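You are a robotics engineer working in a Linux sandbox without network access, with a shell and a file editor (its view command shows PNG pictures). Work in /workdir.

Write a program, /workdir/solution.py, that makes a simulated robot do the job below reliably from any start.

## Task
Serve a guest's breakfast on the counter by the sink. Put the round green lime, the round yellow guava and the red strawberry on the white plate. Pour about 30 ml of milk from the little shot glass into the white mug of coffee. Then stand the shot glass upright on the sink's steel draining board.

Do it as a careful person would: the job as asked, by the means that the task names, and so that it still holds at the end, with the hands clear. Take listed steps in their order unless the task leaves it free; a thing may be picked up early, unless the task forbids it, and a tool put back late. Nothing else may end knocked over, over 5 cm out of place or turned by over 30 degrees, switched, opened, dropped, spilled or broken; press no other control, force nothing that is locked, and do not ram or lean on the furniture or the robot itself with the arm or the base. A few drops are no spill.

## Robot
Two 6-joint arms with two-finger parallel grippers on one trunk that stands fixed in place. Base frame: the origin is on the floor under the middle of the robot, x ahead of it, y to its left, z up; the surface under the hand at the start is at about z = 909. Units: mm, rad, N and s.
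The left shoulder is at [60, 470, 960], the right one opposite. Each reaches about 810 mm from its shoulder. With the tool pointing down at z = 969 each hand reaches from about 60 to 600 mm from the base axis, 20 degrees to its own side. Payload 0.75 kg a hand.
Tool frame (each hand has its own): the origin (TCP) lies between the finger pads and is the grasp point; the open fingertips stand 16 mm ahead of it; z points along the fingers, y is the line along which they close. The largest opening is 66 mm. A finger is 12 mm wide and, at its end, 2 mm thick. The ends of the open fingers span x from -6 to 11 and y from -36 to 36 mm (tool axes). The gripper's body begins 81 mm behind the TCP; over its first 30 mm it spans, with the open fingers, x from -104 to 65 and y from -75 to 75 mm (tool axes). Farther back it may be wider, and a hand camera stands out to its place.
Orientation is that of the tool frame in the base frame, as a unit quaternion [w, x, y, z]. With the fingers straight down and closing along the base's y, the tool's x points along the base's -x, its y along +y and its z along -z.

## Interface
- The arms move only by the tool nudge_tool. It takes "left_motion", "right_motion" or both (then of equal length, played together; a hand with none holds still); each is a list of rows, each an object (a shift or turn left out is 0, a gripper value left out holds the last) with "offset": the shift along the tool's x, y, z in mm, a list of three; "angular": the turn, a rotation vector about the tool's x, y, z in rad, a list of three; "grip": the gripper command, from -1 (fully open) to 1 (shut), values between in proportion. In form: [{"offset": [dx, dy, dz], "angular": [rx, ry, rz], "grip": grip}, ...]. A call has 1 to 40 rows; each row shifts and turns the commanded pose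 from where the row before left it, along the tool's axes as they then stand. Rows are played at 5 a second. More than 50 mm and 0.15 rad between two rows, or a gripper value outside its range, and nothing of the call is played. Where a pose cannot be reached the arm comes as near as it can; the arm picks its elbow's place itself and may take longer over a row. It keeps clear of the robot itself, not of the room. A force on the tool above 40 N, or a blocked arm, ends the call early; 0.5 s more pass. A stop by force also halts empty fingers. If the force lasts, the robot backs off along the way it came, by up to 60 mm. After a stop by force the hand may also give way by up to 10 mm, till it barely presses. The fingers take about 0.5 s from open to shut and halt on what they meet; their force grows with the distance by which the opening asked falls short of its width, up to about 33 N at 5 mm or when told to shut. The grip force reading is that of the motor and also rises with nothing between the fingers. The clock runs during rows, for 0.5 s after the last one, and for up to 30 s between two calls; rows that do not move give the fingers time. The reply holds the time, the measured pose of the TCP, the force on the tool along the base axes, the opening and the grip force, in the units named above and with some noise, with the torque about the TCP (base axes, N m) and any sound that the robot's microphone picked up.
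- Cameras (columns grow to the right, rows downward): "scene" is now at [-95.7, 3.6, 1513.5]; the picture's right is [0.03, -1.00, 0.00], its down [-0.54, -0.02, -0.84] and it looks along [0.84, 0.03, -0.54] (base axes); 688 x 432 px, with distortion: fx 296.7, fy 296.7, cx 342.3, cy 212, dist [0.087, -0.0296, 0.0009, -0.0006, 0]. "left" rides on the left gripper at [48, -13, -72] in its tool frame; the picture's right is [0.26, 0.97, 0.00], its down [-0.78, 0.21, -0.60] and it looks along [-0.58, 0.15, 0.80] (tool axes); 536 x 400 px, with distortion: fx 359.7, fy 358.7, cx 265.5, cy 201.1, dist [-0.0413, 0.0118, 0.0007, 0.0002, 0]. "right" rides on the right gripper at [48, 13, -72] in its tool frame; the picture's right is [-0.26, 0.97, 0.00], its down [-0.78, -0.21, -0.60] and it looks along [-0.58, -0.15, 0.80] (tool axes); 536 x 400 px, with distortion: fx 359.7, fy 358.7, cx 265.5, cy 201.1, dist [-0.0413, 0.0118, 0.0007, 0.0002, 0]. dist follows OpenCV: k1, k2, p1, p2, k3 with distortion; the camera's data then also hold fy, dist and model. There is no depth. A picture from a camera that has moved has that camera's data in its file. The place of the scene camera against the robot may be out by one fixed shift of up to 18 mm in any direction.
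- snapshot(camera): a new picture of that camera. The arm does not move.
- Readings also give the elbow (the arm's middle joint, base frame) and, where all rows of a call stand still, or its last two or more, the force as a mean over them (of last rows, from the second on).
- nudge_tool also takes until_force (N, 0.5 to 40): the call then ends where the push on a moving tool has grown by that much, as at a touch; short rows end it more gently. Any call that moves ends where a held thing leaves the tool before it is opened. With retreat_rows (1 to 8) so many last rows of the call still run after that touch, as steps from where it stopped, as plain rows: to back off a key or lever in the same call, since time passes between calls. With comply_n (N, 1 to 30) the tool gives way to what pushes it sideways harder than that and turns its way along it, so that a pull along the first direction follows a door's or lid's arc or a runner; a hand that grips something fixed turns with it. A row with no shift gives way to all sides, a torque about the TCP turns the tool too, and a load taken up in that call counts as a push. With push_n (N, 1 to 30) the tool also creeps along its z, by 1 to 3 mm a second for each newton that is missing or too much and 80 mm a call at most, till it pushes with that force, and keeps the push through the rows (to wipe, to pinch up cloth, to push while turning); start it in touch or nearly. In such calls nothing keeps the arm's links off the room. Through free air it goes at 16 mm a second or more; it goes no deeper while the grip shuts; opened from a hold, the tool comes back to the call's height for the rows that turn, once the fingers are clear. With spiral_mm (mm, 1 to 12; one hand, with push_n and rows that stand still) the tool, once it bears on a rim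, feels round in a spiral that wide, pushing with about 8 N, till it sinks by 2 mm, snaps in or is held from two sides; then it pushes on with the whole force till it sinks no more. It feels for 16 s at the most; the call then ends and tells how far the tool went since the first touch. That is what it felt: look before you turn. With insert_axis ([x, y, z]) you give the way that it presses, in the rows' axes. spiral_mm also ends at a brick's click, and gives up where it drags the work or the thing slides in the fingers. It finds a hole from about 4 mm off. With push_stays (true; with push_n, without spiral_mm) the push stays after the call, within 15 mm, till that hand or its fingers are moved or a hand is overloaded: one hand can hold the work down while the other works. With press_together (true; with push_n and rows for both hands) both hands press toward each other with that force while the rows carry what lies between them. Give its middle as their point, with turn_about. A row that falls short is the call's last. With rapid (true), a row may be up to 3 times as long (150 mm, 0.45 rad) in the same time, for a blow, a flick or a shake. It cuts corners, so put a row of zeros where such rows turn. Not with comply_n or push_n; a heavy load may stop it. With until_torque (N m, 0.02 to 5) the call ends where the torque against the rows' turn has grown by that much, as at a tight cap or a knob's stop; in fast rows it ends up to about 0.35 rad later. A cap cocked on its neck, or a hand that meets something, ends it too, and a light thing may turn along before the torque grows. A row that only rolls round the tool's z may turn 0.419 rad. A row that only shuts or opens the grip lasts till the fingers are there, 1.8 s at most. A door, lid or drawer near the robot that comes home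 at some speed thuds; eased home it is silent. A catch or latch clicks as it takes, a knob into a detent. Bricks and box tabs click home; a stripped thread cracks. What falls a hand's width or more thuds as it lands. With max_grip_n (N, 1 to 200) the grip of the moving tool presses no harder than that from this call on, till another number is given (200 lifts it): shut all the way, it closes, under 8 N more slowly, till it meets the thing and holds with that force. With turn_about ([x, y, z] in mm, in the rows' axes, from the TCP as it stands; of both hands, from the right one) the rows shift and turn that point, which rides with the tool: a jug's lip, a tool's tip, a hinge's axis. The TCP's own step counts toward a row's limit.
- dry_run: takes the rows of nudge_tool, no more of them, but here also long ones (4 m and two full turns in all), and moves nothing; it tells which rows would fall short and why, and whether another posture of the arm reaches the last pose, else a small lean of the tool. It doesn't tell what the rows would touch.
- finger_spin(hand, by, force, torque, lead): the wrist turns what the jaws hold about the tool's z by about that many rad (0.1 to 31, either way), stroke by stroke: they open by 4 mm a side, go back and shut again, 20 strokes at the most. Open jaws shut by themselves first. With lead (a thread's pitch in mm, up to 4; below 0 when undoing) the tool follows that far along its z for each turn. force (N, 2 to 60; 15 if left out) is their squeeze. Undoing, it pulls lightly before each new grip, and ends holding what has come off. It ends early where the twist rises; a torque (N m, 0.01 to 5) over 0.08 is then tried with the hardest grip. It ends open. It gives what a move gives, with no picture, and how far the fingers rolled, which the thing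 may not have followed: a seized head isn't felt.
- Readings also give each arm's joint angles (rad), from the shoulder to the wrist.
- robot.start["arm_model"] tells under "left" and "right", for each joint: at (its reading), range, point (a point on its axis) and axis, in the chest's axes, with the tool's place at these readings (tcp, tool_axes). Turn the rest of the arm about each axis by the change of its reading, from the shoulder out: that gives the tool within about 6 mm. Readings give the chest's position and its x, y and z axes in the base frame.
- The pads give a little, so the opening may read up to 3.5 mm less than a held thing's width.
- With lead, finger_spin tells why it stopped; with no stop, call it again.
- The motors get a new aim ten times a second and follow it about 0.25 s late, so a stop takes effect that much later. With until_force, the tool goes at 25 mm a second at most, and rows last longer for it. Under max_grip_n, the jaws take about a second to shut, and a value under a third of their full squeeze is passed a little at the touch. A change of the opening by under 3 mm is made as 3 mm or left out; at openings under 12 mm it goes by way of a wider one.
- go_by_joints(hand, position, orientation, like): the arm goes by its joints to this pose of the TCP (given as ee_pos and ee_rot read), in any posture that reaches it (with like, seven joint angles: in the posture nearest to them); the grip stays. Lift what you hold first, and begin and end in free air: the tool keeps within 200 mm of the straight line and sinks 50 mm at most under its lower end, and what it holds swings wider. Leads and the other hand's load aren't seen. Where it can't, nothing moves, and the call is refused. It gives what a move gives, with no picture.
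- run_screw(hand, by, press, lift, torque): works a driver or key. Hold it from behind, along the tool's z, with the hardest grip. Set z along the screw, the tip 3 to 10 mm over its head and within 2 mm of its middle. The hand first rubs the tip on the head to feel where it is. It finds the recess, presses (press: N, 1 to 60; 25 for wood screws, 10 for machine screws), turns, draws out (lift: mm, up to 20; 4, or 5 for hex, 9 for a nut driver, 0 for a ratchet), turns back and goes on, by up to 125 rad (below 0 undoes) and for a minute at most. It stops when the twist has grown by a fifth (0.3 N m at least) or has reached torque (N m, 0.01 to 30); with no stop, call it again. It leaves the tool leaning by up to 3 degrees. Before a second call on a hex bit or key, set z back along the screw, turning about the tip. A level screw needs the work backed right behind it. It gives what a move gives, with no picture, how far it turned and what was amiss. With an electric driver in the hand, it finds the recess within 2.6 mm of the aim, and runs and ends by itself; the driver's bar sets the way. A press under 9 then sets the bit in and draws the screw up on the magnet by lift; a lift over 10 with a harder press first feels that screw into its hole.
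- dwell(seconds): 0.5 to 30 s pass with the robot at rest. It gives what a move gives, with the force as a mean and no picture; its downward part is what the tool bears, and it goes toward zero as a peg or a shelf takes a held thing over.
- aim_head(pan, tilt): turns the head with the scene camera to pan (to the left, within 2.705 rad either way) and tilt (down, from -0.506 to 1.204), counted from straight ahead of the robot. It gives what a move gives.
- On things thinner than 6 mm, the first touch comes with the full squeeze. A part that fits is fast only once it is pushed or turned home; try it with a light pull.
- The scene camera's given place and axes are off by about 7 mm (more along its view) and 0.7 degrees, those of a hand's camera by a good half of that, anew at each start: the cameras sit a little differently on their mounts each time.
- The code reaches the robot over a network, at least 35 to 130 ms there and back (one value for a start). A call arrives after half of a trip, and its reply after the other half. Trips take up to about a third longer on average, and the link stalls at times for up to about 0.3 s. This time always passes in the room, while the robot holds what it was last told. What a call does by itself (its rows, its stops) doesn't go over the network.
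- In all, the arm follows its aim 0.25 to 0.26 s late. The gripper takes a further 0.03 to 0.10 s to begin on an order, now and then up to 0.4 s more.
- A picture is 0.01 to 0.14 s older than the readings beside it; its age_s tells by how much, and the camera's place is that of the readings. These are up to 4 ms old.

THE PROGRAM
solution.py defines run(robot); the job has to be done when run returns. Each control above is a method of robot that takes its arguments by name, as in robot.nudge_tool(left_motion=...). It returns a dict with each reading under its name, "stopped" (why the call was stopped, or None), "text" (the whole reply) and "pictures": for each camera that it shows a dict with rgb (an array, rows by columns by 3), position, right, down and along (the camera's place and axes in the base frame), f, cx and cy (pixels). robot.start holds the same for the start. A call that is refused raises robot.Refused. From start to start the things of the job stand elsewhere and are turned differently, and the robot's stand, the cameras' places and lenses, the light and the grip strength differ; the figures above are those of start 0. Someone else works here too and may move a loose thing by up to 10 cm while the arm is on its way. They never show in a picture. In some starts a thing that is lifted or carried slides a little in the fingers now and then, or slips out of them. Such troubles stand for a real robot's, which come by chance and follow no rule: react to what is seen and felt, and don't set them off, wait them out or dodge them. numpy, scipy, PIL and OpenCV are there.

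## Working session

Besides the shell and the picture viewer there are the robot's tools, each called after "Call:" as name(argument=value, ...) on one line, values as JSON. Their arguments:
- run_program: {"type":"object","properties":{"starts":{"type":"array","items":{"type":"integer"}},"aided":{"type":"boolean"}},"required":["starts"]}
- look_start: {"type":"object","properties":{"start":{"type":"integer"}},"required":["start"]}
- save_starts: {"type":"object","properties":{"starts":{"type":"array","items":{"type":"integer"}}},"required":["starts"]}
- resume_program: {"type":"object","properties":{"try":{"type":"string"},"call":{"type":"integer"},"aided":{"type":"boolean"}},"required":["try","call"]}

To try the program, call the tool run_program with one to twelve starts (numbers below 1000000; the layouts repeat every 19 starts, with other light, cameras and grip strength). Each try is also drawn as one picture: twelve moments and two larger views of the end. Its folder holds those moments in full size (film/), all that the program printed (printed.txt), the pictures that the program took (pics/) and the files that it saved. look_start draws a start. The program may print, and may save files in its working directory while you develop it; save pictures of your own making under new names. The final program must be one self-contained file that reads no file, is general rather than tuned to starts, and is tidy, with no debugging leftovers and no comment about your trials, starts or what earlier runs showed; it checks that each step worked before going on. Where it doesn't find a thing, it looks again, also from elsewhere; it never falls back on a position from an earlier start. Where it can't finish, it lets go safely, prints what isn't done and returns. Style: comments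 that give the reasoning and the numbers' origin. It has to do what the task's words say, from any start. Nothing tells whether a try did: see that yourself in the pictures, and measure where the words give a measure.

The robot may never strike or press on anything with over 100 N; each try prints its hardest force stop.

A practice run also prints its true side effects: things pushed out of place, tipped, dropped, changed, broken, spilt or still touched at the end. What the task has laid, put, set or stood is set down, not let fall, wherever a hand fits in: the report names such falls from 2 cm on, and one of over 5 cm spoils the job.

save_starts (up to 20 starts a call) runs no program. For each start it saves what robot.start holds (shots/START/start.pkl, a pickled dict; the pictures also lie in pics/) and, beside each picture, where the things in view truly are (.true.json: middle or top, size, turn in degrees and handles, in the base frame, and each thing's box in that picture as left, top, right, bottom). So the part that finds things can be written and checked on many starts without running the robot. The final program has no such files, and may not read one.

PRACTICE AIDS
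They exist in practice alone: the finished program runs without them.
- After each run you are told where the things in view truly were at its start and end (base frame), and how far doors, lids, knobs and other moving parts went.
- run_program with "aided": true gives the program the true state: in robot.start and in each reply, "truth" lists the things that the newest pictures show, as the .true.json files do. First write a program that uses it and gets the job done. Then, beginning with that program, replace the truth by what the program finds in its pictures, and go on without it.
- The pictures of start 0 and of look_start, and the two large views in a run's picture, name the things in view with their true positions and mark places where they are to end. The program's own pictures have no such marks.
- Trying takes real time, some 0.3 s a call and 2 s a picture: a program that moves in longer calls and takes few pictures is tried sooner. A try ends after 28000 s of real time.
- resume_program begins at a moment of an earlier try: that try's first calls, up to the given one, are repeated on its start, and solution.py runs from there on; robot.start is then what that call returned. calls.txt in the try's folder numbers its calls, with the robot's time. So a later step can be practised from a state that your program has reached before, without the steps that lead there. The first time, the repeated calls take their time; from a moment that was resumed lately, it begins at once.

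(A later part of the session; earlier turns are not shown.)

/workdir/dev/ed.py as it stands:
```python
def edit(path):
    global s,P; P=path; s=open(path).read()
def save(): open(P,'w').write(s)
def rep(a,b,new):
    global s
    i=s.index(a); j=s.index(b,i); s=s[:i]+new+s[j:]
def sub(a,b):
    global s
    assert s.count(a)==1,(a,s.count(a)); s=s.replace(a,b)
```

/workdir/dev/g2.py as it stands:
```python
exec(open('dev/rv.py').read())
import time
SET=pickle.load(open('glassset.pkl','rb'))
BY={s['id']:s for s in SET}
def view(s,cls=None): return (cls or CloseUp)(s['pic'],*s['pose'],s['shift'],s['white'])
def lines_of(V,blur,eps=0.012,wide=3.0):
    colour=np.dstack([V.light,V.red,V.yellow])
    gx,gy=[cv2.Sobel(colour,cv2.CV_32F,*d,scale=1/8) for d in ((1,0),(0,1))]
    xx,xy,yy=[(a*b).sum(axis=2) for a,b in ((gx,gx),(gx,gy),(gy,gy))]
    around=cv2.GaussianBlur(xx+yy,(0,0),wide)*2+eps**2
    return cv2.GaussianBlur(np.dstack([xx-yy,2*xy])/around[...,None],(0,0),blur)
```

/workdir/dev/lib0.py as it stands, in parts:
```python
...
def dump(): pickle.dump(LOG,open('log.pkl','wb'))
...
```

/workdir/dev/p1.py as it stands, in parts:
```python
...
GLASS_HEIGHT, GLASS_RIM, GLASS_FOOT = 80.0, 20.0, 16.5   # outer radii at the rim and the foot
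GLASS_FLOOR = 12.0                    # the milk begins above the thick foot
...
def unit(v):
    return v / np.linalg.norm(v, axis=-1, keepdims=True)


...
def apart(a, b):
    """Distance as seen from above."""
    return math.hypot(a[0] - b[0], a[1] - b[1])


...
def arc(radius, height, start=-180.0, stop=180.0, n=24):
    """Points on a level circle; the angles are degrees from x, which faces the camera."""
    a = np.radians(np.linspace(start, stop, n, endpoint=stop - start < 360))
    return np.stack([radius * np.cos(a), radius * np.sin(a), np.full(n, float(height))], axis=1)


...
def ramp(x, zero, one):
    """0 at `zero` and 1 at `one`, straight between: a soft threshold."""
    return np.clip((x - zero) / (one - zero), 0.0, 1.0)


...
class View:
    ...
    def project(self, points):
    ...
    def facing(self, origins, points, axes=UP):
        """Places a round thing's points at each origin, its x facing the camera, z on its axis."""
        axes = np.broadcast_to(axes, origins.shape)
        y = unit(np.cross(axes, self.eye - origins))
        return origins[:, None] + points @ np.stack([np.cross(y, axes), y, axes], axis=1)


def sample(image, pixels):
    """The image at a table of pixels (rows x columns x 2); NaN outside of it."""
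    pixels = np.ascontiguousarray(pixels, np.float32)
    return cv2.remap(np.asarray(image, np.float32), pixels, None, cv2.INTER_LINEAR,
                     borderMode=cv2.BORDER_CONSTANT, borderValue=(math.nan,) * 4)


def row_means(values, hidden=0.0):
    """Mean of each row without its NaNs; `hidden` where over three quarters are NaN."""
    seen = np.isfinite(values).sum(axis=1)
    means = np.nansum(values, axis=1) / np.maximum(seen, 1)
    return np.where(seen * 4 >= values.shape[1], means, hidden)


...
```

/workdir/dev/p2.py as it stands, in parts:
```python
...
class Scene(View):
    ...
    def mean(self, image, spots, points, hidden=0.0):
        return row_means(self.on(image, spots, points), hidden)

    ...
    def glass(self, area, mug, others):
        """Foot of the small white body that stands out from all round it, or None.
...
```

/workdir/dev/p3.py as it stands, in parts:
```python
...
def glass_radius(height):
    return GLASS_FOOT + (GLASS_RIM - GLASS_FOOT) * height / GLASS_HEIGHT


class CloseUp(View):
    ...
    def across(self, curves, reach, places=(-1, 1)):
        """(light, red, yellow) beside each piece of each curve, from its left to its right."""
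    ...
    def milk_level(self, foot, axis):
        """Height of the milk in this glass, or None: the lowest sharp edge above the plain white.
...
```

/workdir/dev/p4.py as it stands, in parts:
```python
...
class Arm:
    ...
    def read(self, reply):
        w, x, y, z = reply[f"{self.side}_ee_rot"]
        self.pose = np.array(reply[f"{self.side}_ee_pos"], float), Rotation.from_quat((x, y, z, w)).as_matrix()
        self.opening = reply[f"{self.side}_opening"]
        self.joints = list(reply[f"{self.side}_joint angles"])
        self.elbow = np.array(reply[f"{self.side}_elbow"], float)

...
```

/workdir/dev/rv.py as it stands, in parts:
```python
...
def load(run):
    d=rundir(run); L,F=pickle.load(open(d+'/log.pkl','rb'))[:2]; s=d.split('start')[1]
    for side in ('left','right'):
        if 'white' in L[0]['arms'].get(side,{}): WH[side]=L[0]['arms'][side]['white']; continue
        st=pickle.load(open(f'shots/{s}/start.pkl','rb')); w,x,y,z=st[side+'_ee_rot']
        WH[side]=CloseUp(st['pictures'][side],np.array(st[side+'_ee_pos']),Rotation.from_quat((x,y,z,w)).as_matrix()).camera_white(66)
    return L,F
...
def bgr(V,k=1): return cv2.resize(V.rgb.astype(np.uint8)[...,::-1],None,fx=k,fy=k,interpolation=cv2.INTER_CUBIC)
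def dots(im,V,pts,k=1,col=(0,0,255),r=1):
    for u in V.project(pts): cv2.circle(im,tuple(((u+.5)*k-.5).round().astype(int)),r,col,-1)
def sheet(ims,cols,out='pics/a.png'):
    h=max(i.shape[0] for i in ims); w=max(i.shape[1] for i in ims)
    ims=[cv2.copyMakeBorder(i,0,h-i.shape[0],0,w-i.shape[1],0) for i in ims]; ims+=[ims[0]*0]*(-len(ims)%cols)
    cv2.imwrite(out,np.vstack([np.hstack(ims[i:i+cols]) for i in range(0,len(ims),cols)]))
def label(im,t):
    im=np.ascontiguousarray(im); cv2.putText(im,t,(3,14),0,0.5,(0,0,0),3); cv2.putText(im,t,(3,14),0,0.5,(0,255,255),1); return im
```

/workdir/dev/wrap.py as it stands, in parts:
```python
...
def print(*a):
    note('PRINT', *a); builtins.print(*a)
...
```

View /workdir/pics/a.png

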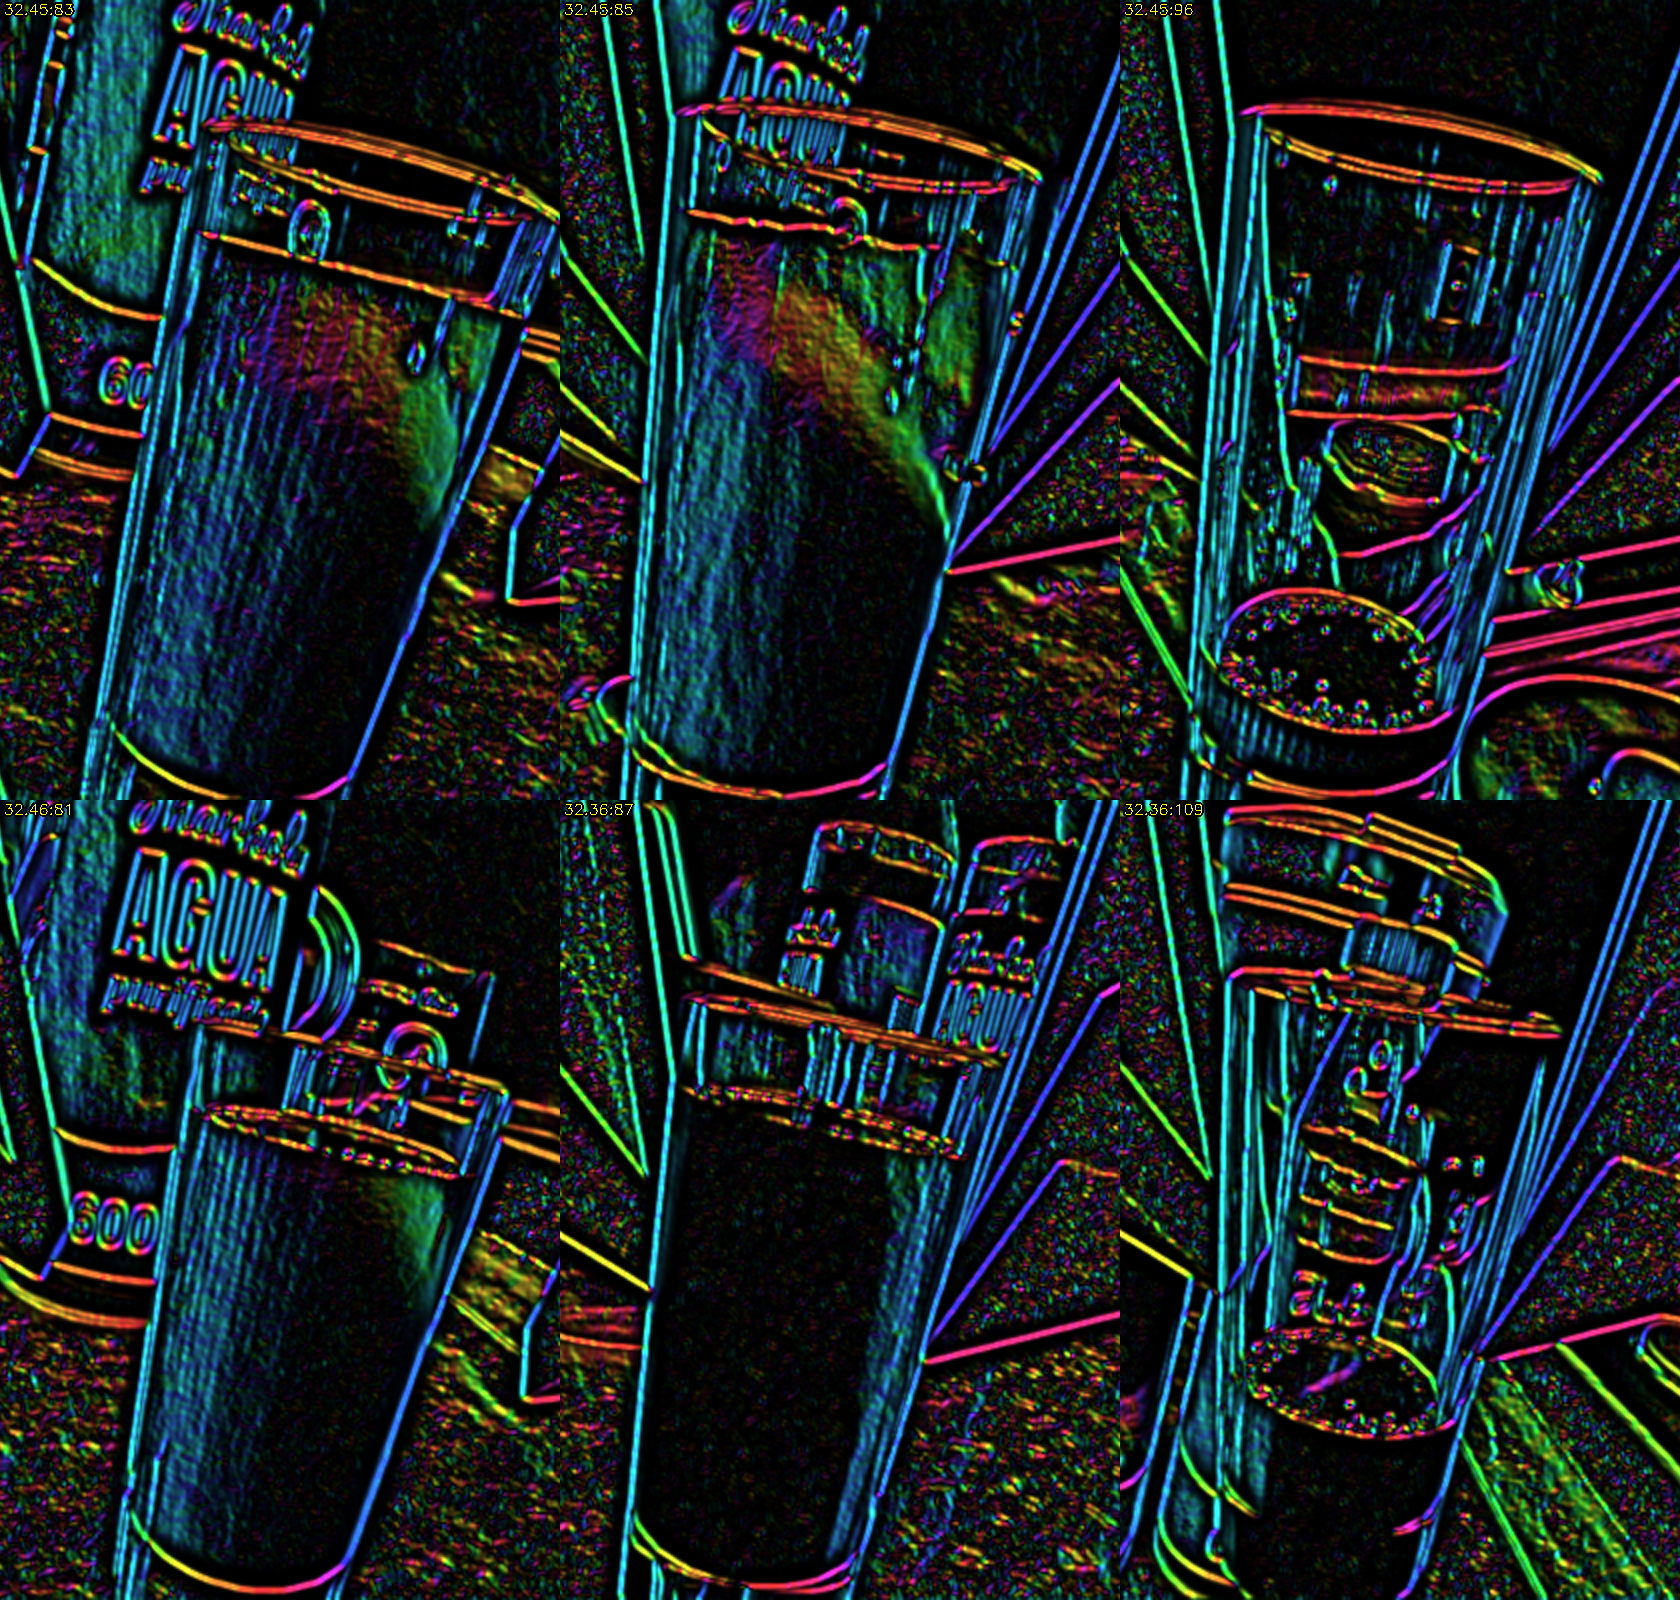

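```bash
cd /workdir && cat >> dev/g2.py <<'E'
K=dict(side=0.4,floor_r=1.0,floor_z=12.0,rim_r=0.8,near_z=79.7,far_z=79.7,eps=0.02)
class C2(CloseUp):
    def grain(self,blur):
        key=('g',blur)
        if key not in self.blurred: self.blurred[key]=lines_of(self,blur,K['eps'])*math.hypot(1,blur/1.3)
        return self.blurred[key]
    def along_(self,curves,blur):
        px=self.project(curves); d=np.diff(px,axis=1); d=d[...,0]+1j*d[...,1]; d=d*d/(np.abs(d)**2+1e-9)
        g=sample(self.grain(blur),(px[:,1:]+px[:,:-1])/2)
        return np.clip(-(g[...,0]*d.real+g[...,1]*d.imag),-1,1)
    def along(self,curves,blur): return np.nan_to_num(self.along_(curves,blur),nan=0.4).mean(axis=1)
    def parts(self,feet,axes,reach,filled):
        blur=reach-0.5
        placed=lambda p: self.facing(feet,p,axes)
        graze=math.degrees(math.acos(GLASS_RIM/apart(self.eye,feet[0])))
        zs=np.linspace(GLASS_FLOOR,78,16)
        sides=[self.along(placed(np.vstack([arc(glass_radius(z)-K['side'],z,a,a,1) for z in zs])),blur) for a in (graze,-graze)]
        fl=placed(arc(glass_radius(GLASS_FLOOR)-K['floor_r'],K['floor_z'],-70,70,17))
        left,right=self.across(fl,reach)
        floor=np.nan_to_num(self.along_(fl,blur)*((left-right)[...,0]>0),nan=0.4).mean(axis=1)
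        near=self.along(placed(arc(GLASS_RIM-K['rim_r'],K['near_z'],-75,75,21)),blur)
        far=self.along(placed(arc(GLASS_RIM-K['rim_r'],K['far_z'],115,245,17)),blur)
        milk=np.vstack([arc(glass_radius(z),z,-50,50,5) for z in np.linspace(GLASS_FLOOR+4,max(filled-4,GLASS_FLOOR+5),5)])
        pixels=self.project(placed(milk))
        tint=np.hypot(sample(self.red,pixels)-0.04,sample(self.yellow,pixels)-0.08)
        plain=row_means(ramp(tint,0.30,0.15)*ramp(sample(self.light,pixels),-1.8,-1.2),0.95)
        return sides[0],sides[1],floor,near,far,plain
    def glass_score(self,feet,axes,reach,filled):
        a,b,floor,near,far,plain=self.parts(feet,axes,reach,filled)
        return (a+b+np.minimum(a,b)+1.5*floor+1.2*near+0.8*far)/6.5*plain
def overlay(V,g,a,t,k=1,lev=None):
    im=bgr(V,k)
    dots(im,V,V.facing(g[None],arc(glass_radius(12)-1,12,-80,80,n=7),a)[0],k,(0,0,255),2)
    dots(im,V,V.facing(g[None],arc(19.2,80,n=14),a)[0],k,(0,0,255),2)
    if lev: dots(im,V,V.facing(g[None],arc(glass_radius(lev)-0.6,lev,-70,70,n=3),a)[0],k,(255,0,0),2)
    return label(im[::-1,::-1][:,140*k:400*k],t)
def filled_of(s): return 22.0 if s['pours'] else 50.0
def fit(s,cls=C2):
    V=view(s,cls); foot,axis,spread=s['args'][:3]
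    if s['opening']<45: spread=(2.0,1.5,5.0,0.08,0.03)
    return V,V.glass(foot,axis,spread,filled_of(s))
E
cat > dev/t9.py <<'E'
exec(open('dev/g2.py').read())
from multiprocessing import Pool
cv2.setNumThreads(1)
def job(i):
    s=SET[i]; V,r=fit(s); lev=V.milk_level(r[0],r[1])
    return r,lev,[float(p[0]) for p in V.parts(r[0][None],r[1][None],1.5,filled_of(s))],view(s).milk_level(*s['old'][:2])
t=time.time()
with Pool(2) as p: R=p.map(job,range(len(SET)))
pickle.dump(R,open('glassfit.pkl','wb')); print('time',time.time()-t)
for name,k in (('new',1),('old',3)):
    for held in (0,1):
        l=np.array([r[k] or 0 for r,s in zip(R,SET) if not s['pours'] and (s['opening']<45)==held])
        print(name,'held',held,'level pct',np.percentile(l,[1,5,10,25,50,75,90,95,99]).round(1))
print('fit pct',np.percentile([r[0][2] for r in R],[1,5,10,25,50,75,90]).round(2))
print('parts',np.median([r[2] for r in R],axis=0).round(2))
E
OMP_NUM_THREADS=1 python3 dev/t9.py
```

```text
time 48.57671666145325
new held 0 level pct [31.1 60.2 67.  68.8 69.2 69.5 70.  70.3 76.8]
new held 1 level pct [50.4 63.9 68.6 69.2 69.8 70.5 71.  71.5 76.7]
old held 0 level pct [24.4 60.  64.8 68.2 69.5 69.8 70.  70.2 76.4]
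old held 1 level pct [51.8 66.  67.8 69.8 70.  70.8 71.7 74.  75.8]
fit pct [0.25 0.52 0.58 0.64 0.7  0.74 0.79]
parts [0.85 0.8  0.71 0.62 0.63 1.  ]
```

```bash
cd /workdir && cat > dev/v9.py <<'E'
exec(open('dev/g2.py').read())
R=pickle.load(open('glassfit.pkl','rb'))
if sys.argv[1]=='bad':
    idx=[i for i,(r,s) in enumerate(zip(R,SET)) if r[0][2]<0.55 or (not s['pours'] and not 67.5<(r[1] or 0)<72)]
else: idx=[i for i,s in enumerate(SET) if s['id'] in sys.argv[1:]]
print(len(idx))
o=int(os.environ.get('O',0))
ims=[overlay(view(SET[i]),*R[i][0][:2],'%s %.2f %s'%(SET[i]['id'],R[i][0][2],R[i][1]),1,R[i][1]) for i in idx[o:o+28]]
sheet(ims,7)
E
sed -i 's/^import time/import time,os/' dev/g2.py; python3 dev/v9.py bad
```

```text
50
```

View /workdir/pics/a.png

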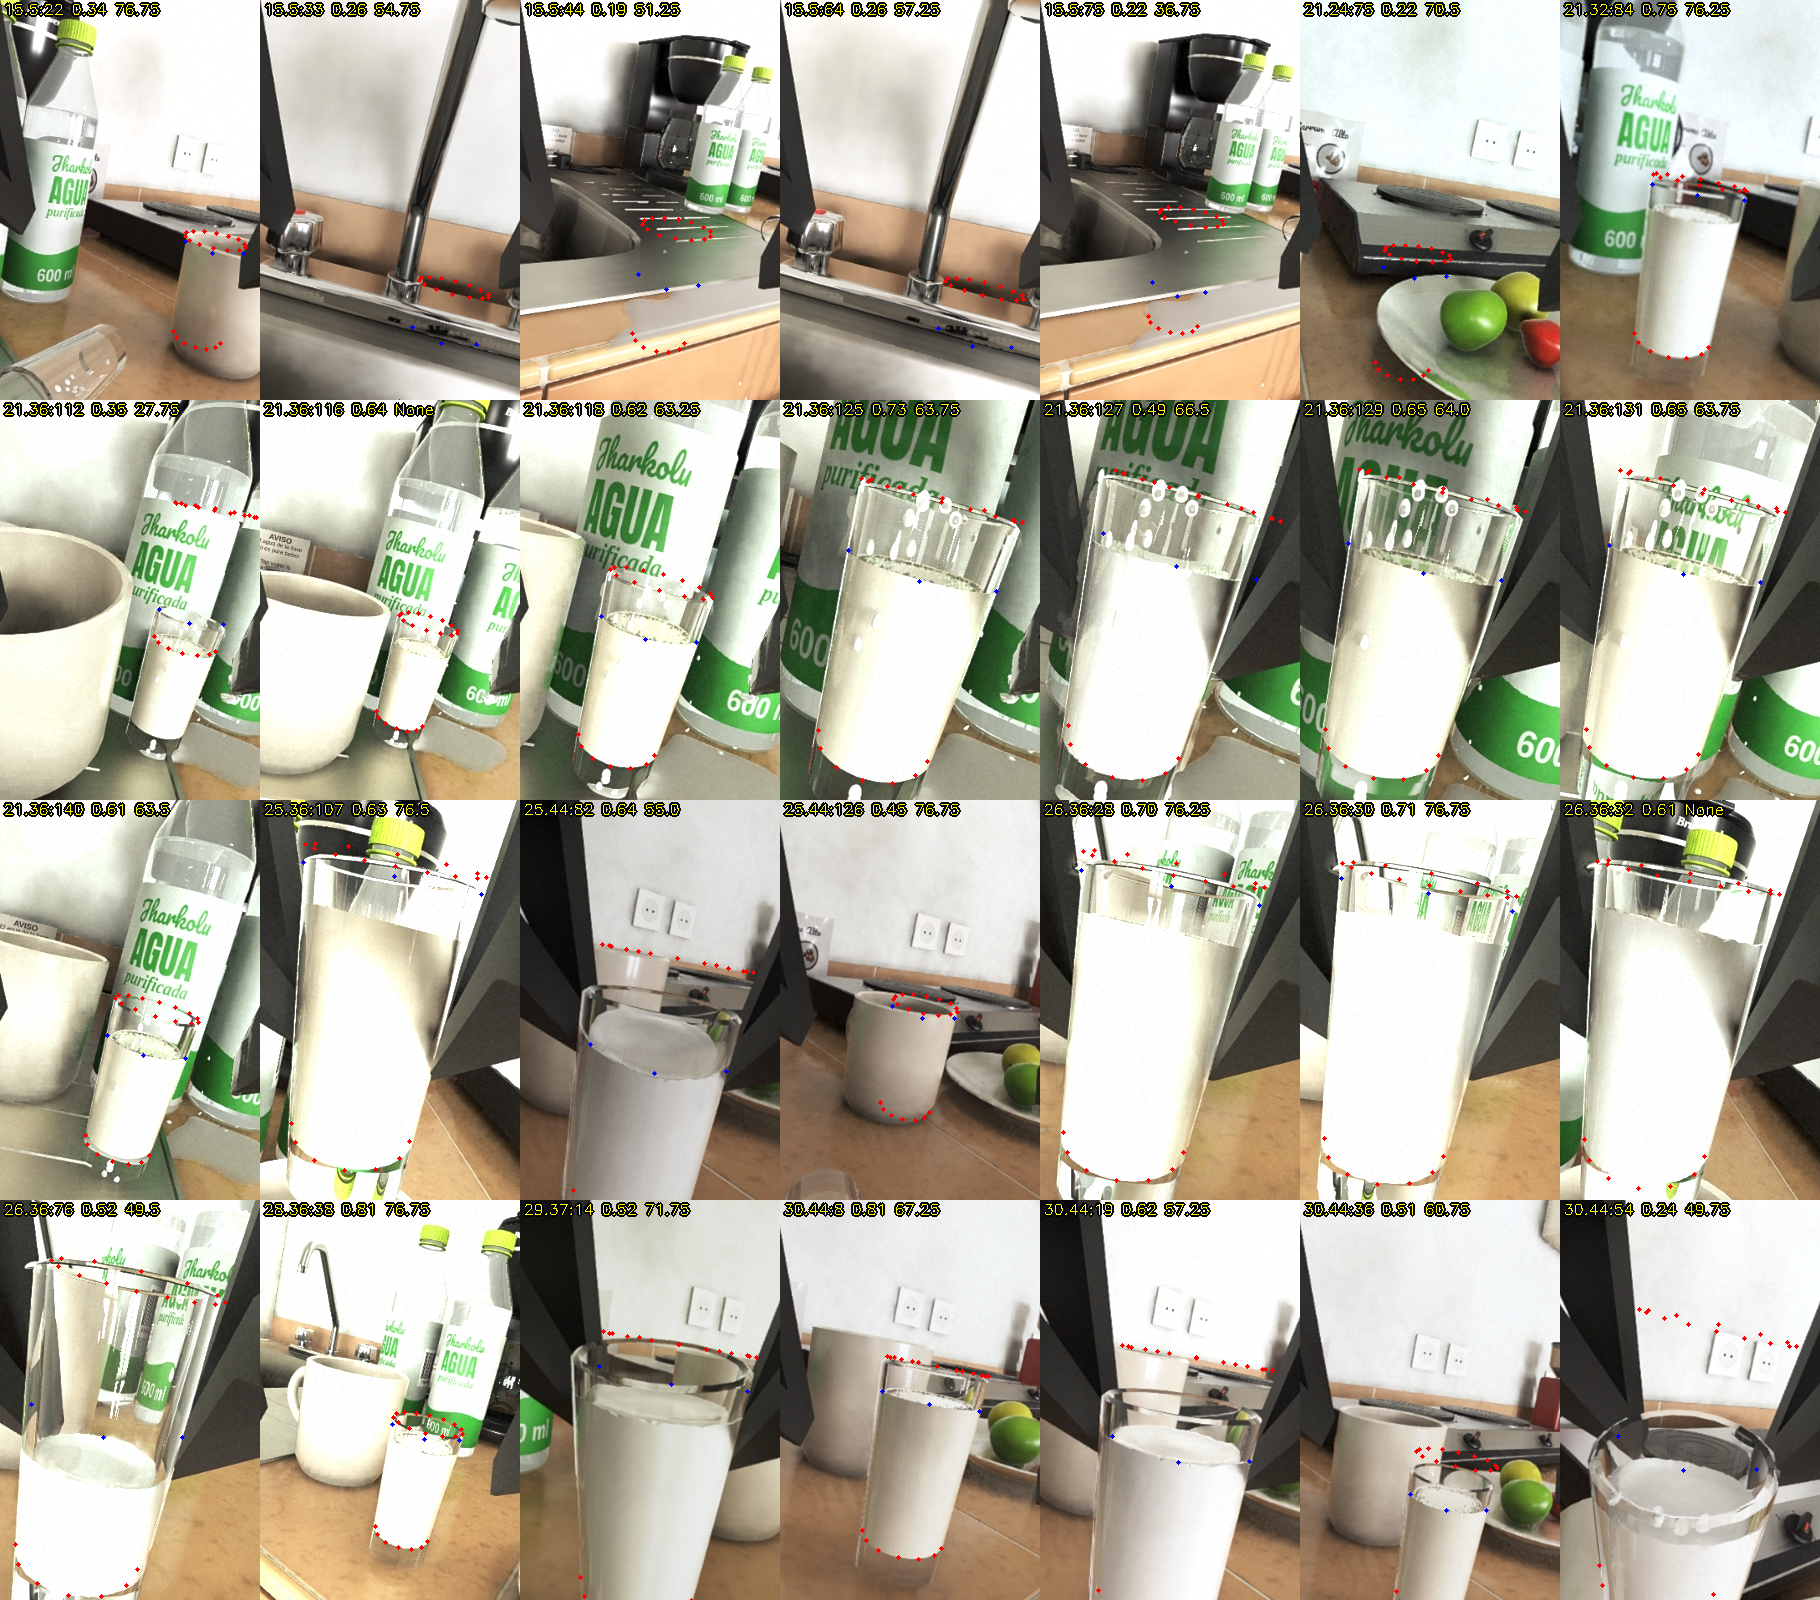

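```bash
cd /workdir && python3 - <<'E'
exec(open('dev/ed.py').read())
edit('dev/g2.py')
rep("        near=self.along(","def overlay",'''        near_c=placed(arc(GLASS_RIM-K['rim_r'],K['near_z'],-75,75,21)); far_c=placed(arc(GLASS_RIM-K['far_r'],K['far_z'],115,245,17))
        near,far=self.along(near_c,blur),self.along(far_c,blur)
        open_=ramp(np.abs(np.sum(unit(near_c[:,10]-self.eye)*axes,axis=1)-np.sum(unit(far_c[:,8]-self.eye)*axes,axis=1))*360,1.0,5.0)
        far=K['base']+open_*(far-K['base'])
        top=max(filled-4,GLASS_FLOOR+8)
        cross=[]; plain=0
        for a in (-40,0,40):
            ln=placed(np.vstack([arc(glass_radius(z),z,a,a,1) for z in np.linspace(GLASS_FLOOR+4,top,20)]))
            cross.append(np.nan_to_num(-self.along_(ln,2.5)).max(axis=1))
            pixels=self.project(ln[:,::3])
            tint=np.hypot(sample(self.red,pixels)-0.04,sample(self.yellow,pixels)-0.08)
            plain=plain+row_means(ramp(tint,0.30,0.15)*ramp(sample(self.light,pixels),-1.8,-1.2),0.95)/3
        return sides[0],sides[1],floor,near,far,plain,np.mean(cross,axis=0)
    def glass_score(self,feet,axes,reach,filled):
        a,b,floor,near,far,plain,cross=self.parts(feet,axes,reach,filled)
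        return (a+b+np.minimum(a,b)+1.5*floor+1.2*near+0.8*far-2*np.maximum(cross-0.2,0))/6.5*plain
''')
sub("eps=0.02)","eps=0.02,base=0.35,far_r=0.8)")
rep("def filled_of","XXXX" if 0 else "def fit",'''def filled_of(s): return 22.0 if s['pours'] else 50.0 if s['opening']>45 else 63.0 if s['id'][:5]=='21.36' else 69.0
''')
sub('''    if s['opening']<45: spread=(2.0,1.5,5.0,0.08,0.03)
''','''    if s['opening']<45:
        a=V.glass(foot,axis,(2.0,1.5,4.0,0.06,0.03),filled_of(s)); b=V.glass(foot-12*axis,axis,(3.0,1.5,10.0,0.15,0.03),filled_of(s))
        return V,(b if b[2]>a[2]+0.02 else a)
''')
save()
E
OMP_NUM_THREADS=1 python3 dev/t9.py;  python3 dev/v9.py bad
```

```text
time 85.2614963054657
new held 0 level pct [17.  62.9 67.  68.8 69.2 69.5 70.  70.2 76.8]
new held 1 level pct [47.2 66.5 68.8 69.2 70.  70.2 71.  71.6 76.8]
old held 0 level pct [24.4 60.  64.8 68.2 69.5 69.8 70.  70.2 76.4]
old held 1 level pct [51.8 66.  67.8 69.8 70.  70.8 71.7 74.  75.8]
fit pct [0.18 0.56 0.6  0.65 0.7  0.74 0.79]
parts [ 0.86  0.81  0.71  0.59  0.61  1.   -0.03]
42
```

View /workdir/pics/a.png

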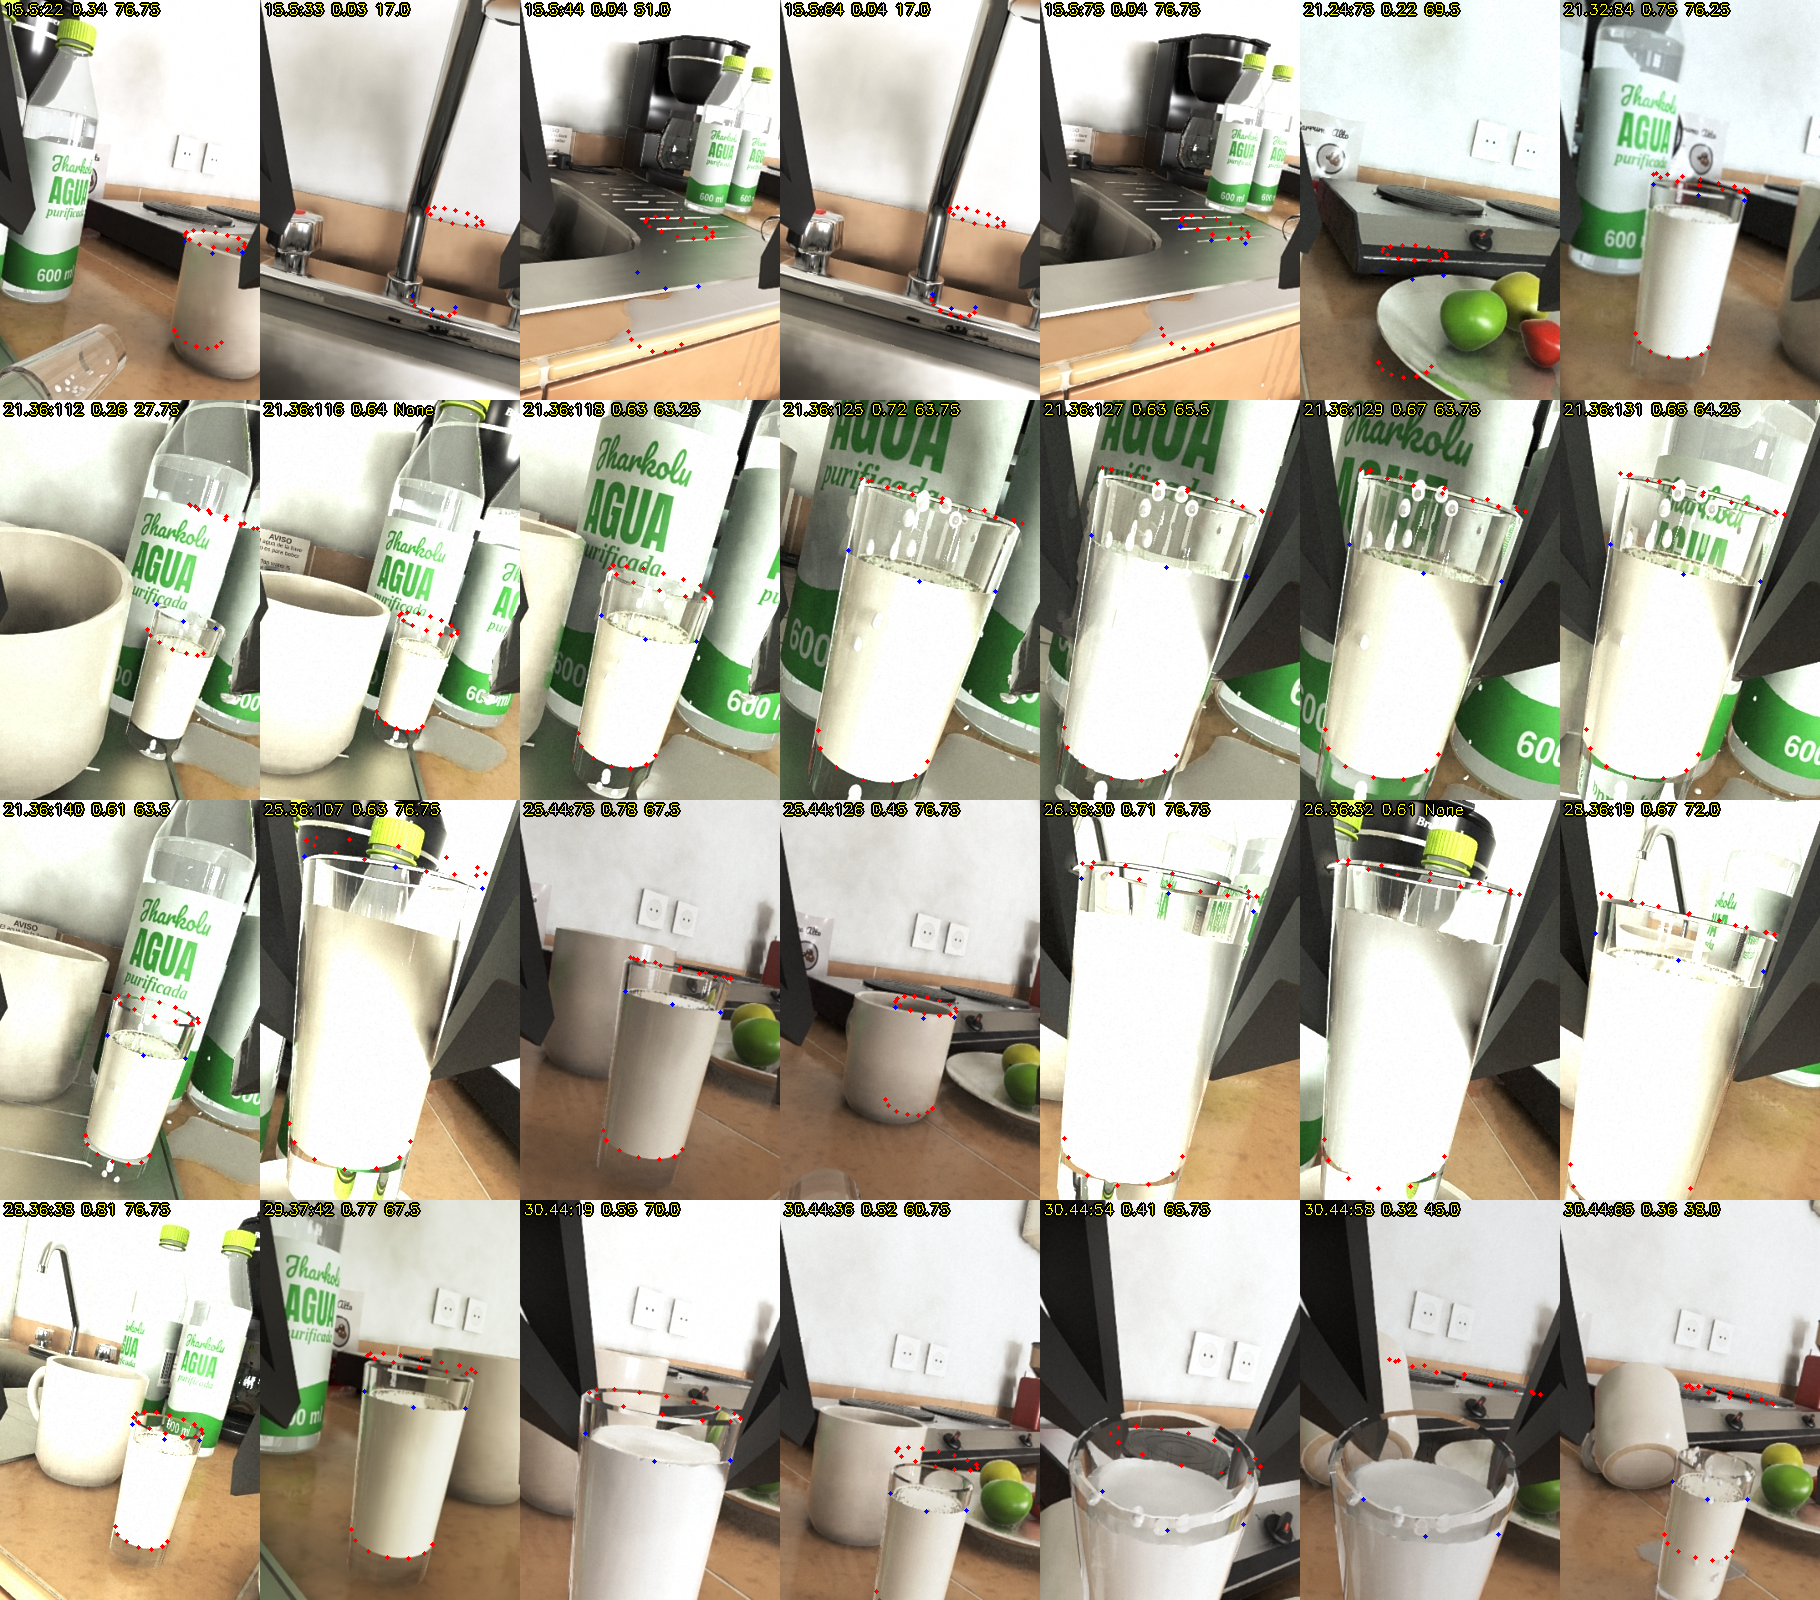

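```bash
cd /workdir && cat > dev/t10.py <<'E'
exec(open('dev/g2.py').read())
R=pickle.load(open('glassfit.pkl','rb'))
offs=np.arange(-3,3.01,0.25)
P={}
for s,r in zip(SET,R):
    g,a,f=r[0]
    if f<0.66: continue
    V=view(s,C2); d=apart(V.eye,g); grp=('held' if s['opening']<45 else 'near' if d<115 else 'far')
    pl=lambda p: V.facing(g[None],p,a)
    graze=math.degrees(math.acos(GLASS_RIM/d))
    def add(k,curves):
        c=np.concatenate([pl(p) for p in curves]); P.setdefault((k,grp),[]).append(np.nanmean(V.along_(c,0.5),axis=1))
    if not s['pours']:
        for nm,sg in (('side+',1),('side-',-1)):
            add(nm,[np.vstack([arc(glass_radius(z)+o,z,sg*graze,sg*graze,1) for z in np.linspace(14,66,16)]) for o in offs])
    else:
        for nm,sg in (('clear+',1),('clear-',-1)):
            add(nm,[np.vstack([arc(glass_radius(z)+o,z,sg*graze,sg*graze,1) for z in np.linspace(45,78,16)]) for o in offs])
    add('near',[arc(19.2,80+o,-50,50,15) for o in offs]); add('far',[arc(19.2,80+o,130,230,15) for o in offs])
    add('floor',[arc(16,12+o,-35,35,9) for o in offs]); add('floorend',[arc(16,12+o,45,70,5) for o in offs]);add('floorend',[arc(16,12+o,-70,-45,5) for o in offs])
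print(' '*18,*['%3d'%(o*10) if o*2==int(o*2) else '   ' for o in offs])
for k in sorted(P): print('%-9s%-5s%3d '%(*k,len(P[k])),*['%3.0f'%(100*v) for v in np.nanmean(P[k],axis=0)])
E
python3 dev/t10.py 2>/dev/null
```

```text
                   -30     -25     -20     -15     -10      -5       0       5      10      15      20      25      30
clear+   far   23   33  31  30  29  28  28  28  29  34  42  55  67  67  61  47  29  16   8   3  -1  -4  -6  -6  -6  -6
clear+   held  60   44  24  21  25  30  27  22  17  17  31  67  81  52  26  22  23  21  20  20  18  16  15  14  13  12
clear+   near   2   40  46  56  44  36  31  27  39  39  22  35  45  42  43  32  15  25  28  15  -1  -3  -3  -4  -6  -7
clear-   far   23   33  35  37  36  35  32  30  35  44  56  69  72  67  58  46  32  19   8   2  -2  -4  -5  -6  -7  -8
clear-   held  60   64  51  33  34  34  30  24  23  23  35  72  82  49  17  11  10   9   9   8   8   9   9   9  10   8
clear-   near   2   69  64  36  28  27  26  30  33  37  39  50  58  37   5  -2  -2   0   4   9   8   9   9  10  11  13
far      far   95    0   3   8  15  22  27  29  30  34  46  60  66  63  52  38  25  17  11   8   6   5   5   5   4   4
far      held 130   -8  -6  -5  -4   0   8  21  33  35  38  56  63  43  20  11   7   2  -0  -1   2   6  11  17  19  20
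far      near  45  -12 -11  -9  -8  -6  -2   9  25  33  35  48  57  46  29  20  14   6   4   2   3   4   8  11  13  14
floor    far   95    7   7   6   5   5   5   6   8  14  25  46  73  97  99  95  86  63  35  16   6   2  -0  -1  -2  -3
floor    held 130   -8  -5  -1   4  10  13  16  15  15  17  21  33  54  63  55  32  19  16  13  10   8   6   1  -1  -3
floor    near  45    4   5   6   4   3   2   1   1   1   2  10  38  84  92  81  37  13   4   1  -1  -3  -4  -5  -6  -6
floorend far  190    7   7   7   8  11  16  24  35  49  65  79  86  86  82  74  61  46  32  21  13   9   6   5   4   3
floorend held 260   18  17  17  18  19  22  26  32  40  48  54  55  51  42  32  24  19  15  12  10   8   7   6   6   5
floorend near  90    8   8   8  10  12  17  25  35  47  60  67  67  57  42  26  15  10   8   6   6   6   6   6   6   7
near     far   95    1   2   3   6  10  17  23  25  24  31  45  53  47  37  29  23  16   9   6   5   6   7   8  10  10
near     held 130    5   9   9   8   9   6   4   6  10  23  57  67  41  29  38  24   1  -3  -3  -3  -3  -3  -3  -4  -4
near     near  45    0   1   1   2   3   3   3   5   9  35  62  65  37  25  31  14  -3  -5  -6  -6  -6  -6  -7  -6  -5
side+    far   72    5   5   5   6   7  10  16  28  48  71  91  95  87  70  45  24  10   3  -0  -1  -2  -2  -3  -3  -3
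side+    held  70    9   9  10  11  10  10  12  13  18  34  67  81  61  28  15  12  10   8   7   7   7   6   6   5   3
side+    near  43   10   9   9  10  11  11  11  11  16  40  75  89  62  18   2  -1  -2  -2  -2  -4  -5  -6  -7  -7  -6
side-    far   72   12  13  14  16  20  26  34  41  48  58  74  82  81  71  52  32  17   8   3   1  -0  -1  -1  -2  -2
side-    held  70   20  20  22  23  20  17  16  19  26  35  58  75  64  33  18  11   5   1  -0   0   1   1   2   2   2
side-    near  43   16  15  18  23  23  19  16  17  24  44  70  76  58  39  32  25  11   3  -0  -2  -2  -3  -4  -5  -4
```

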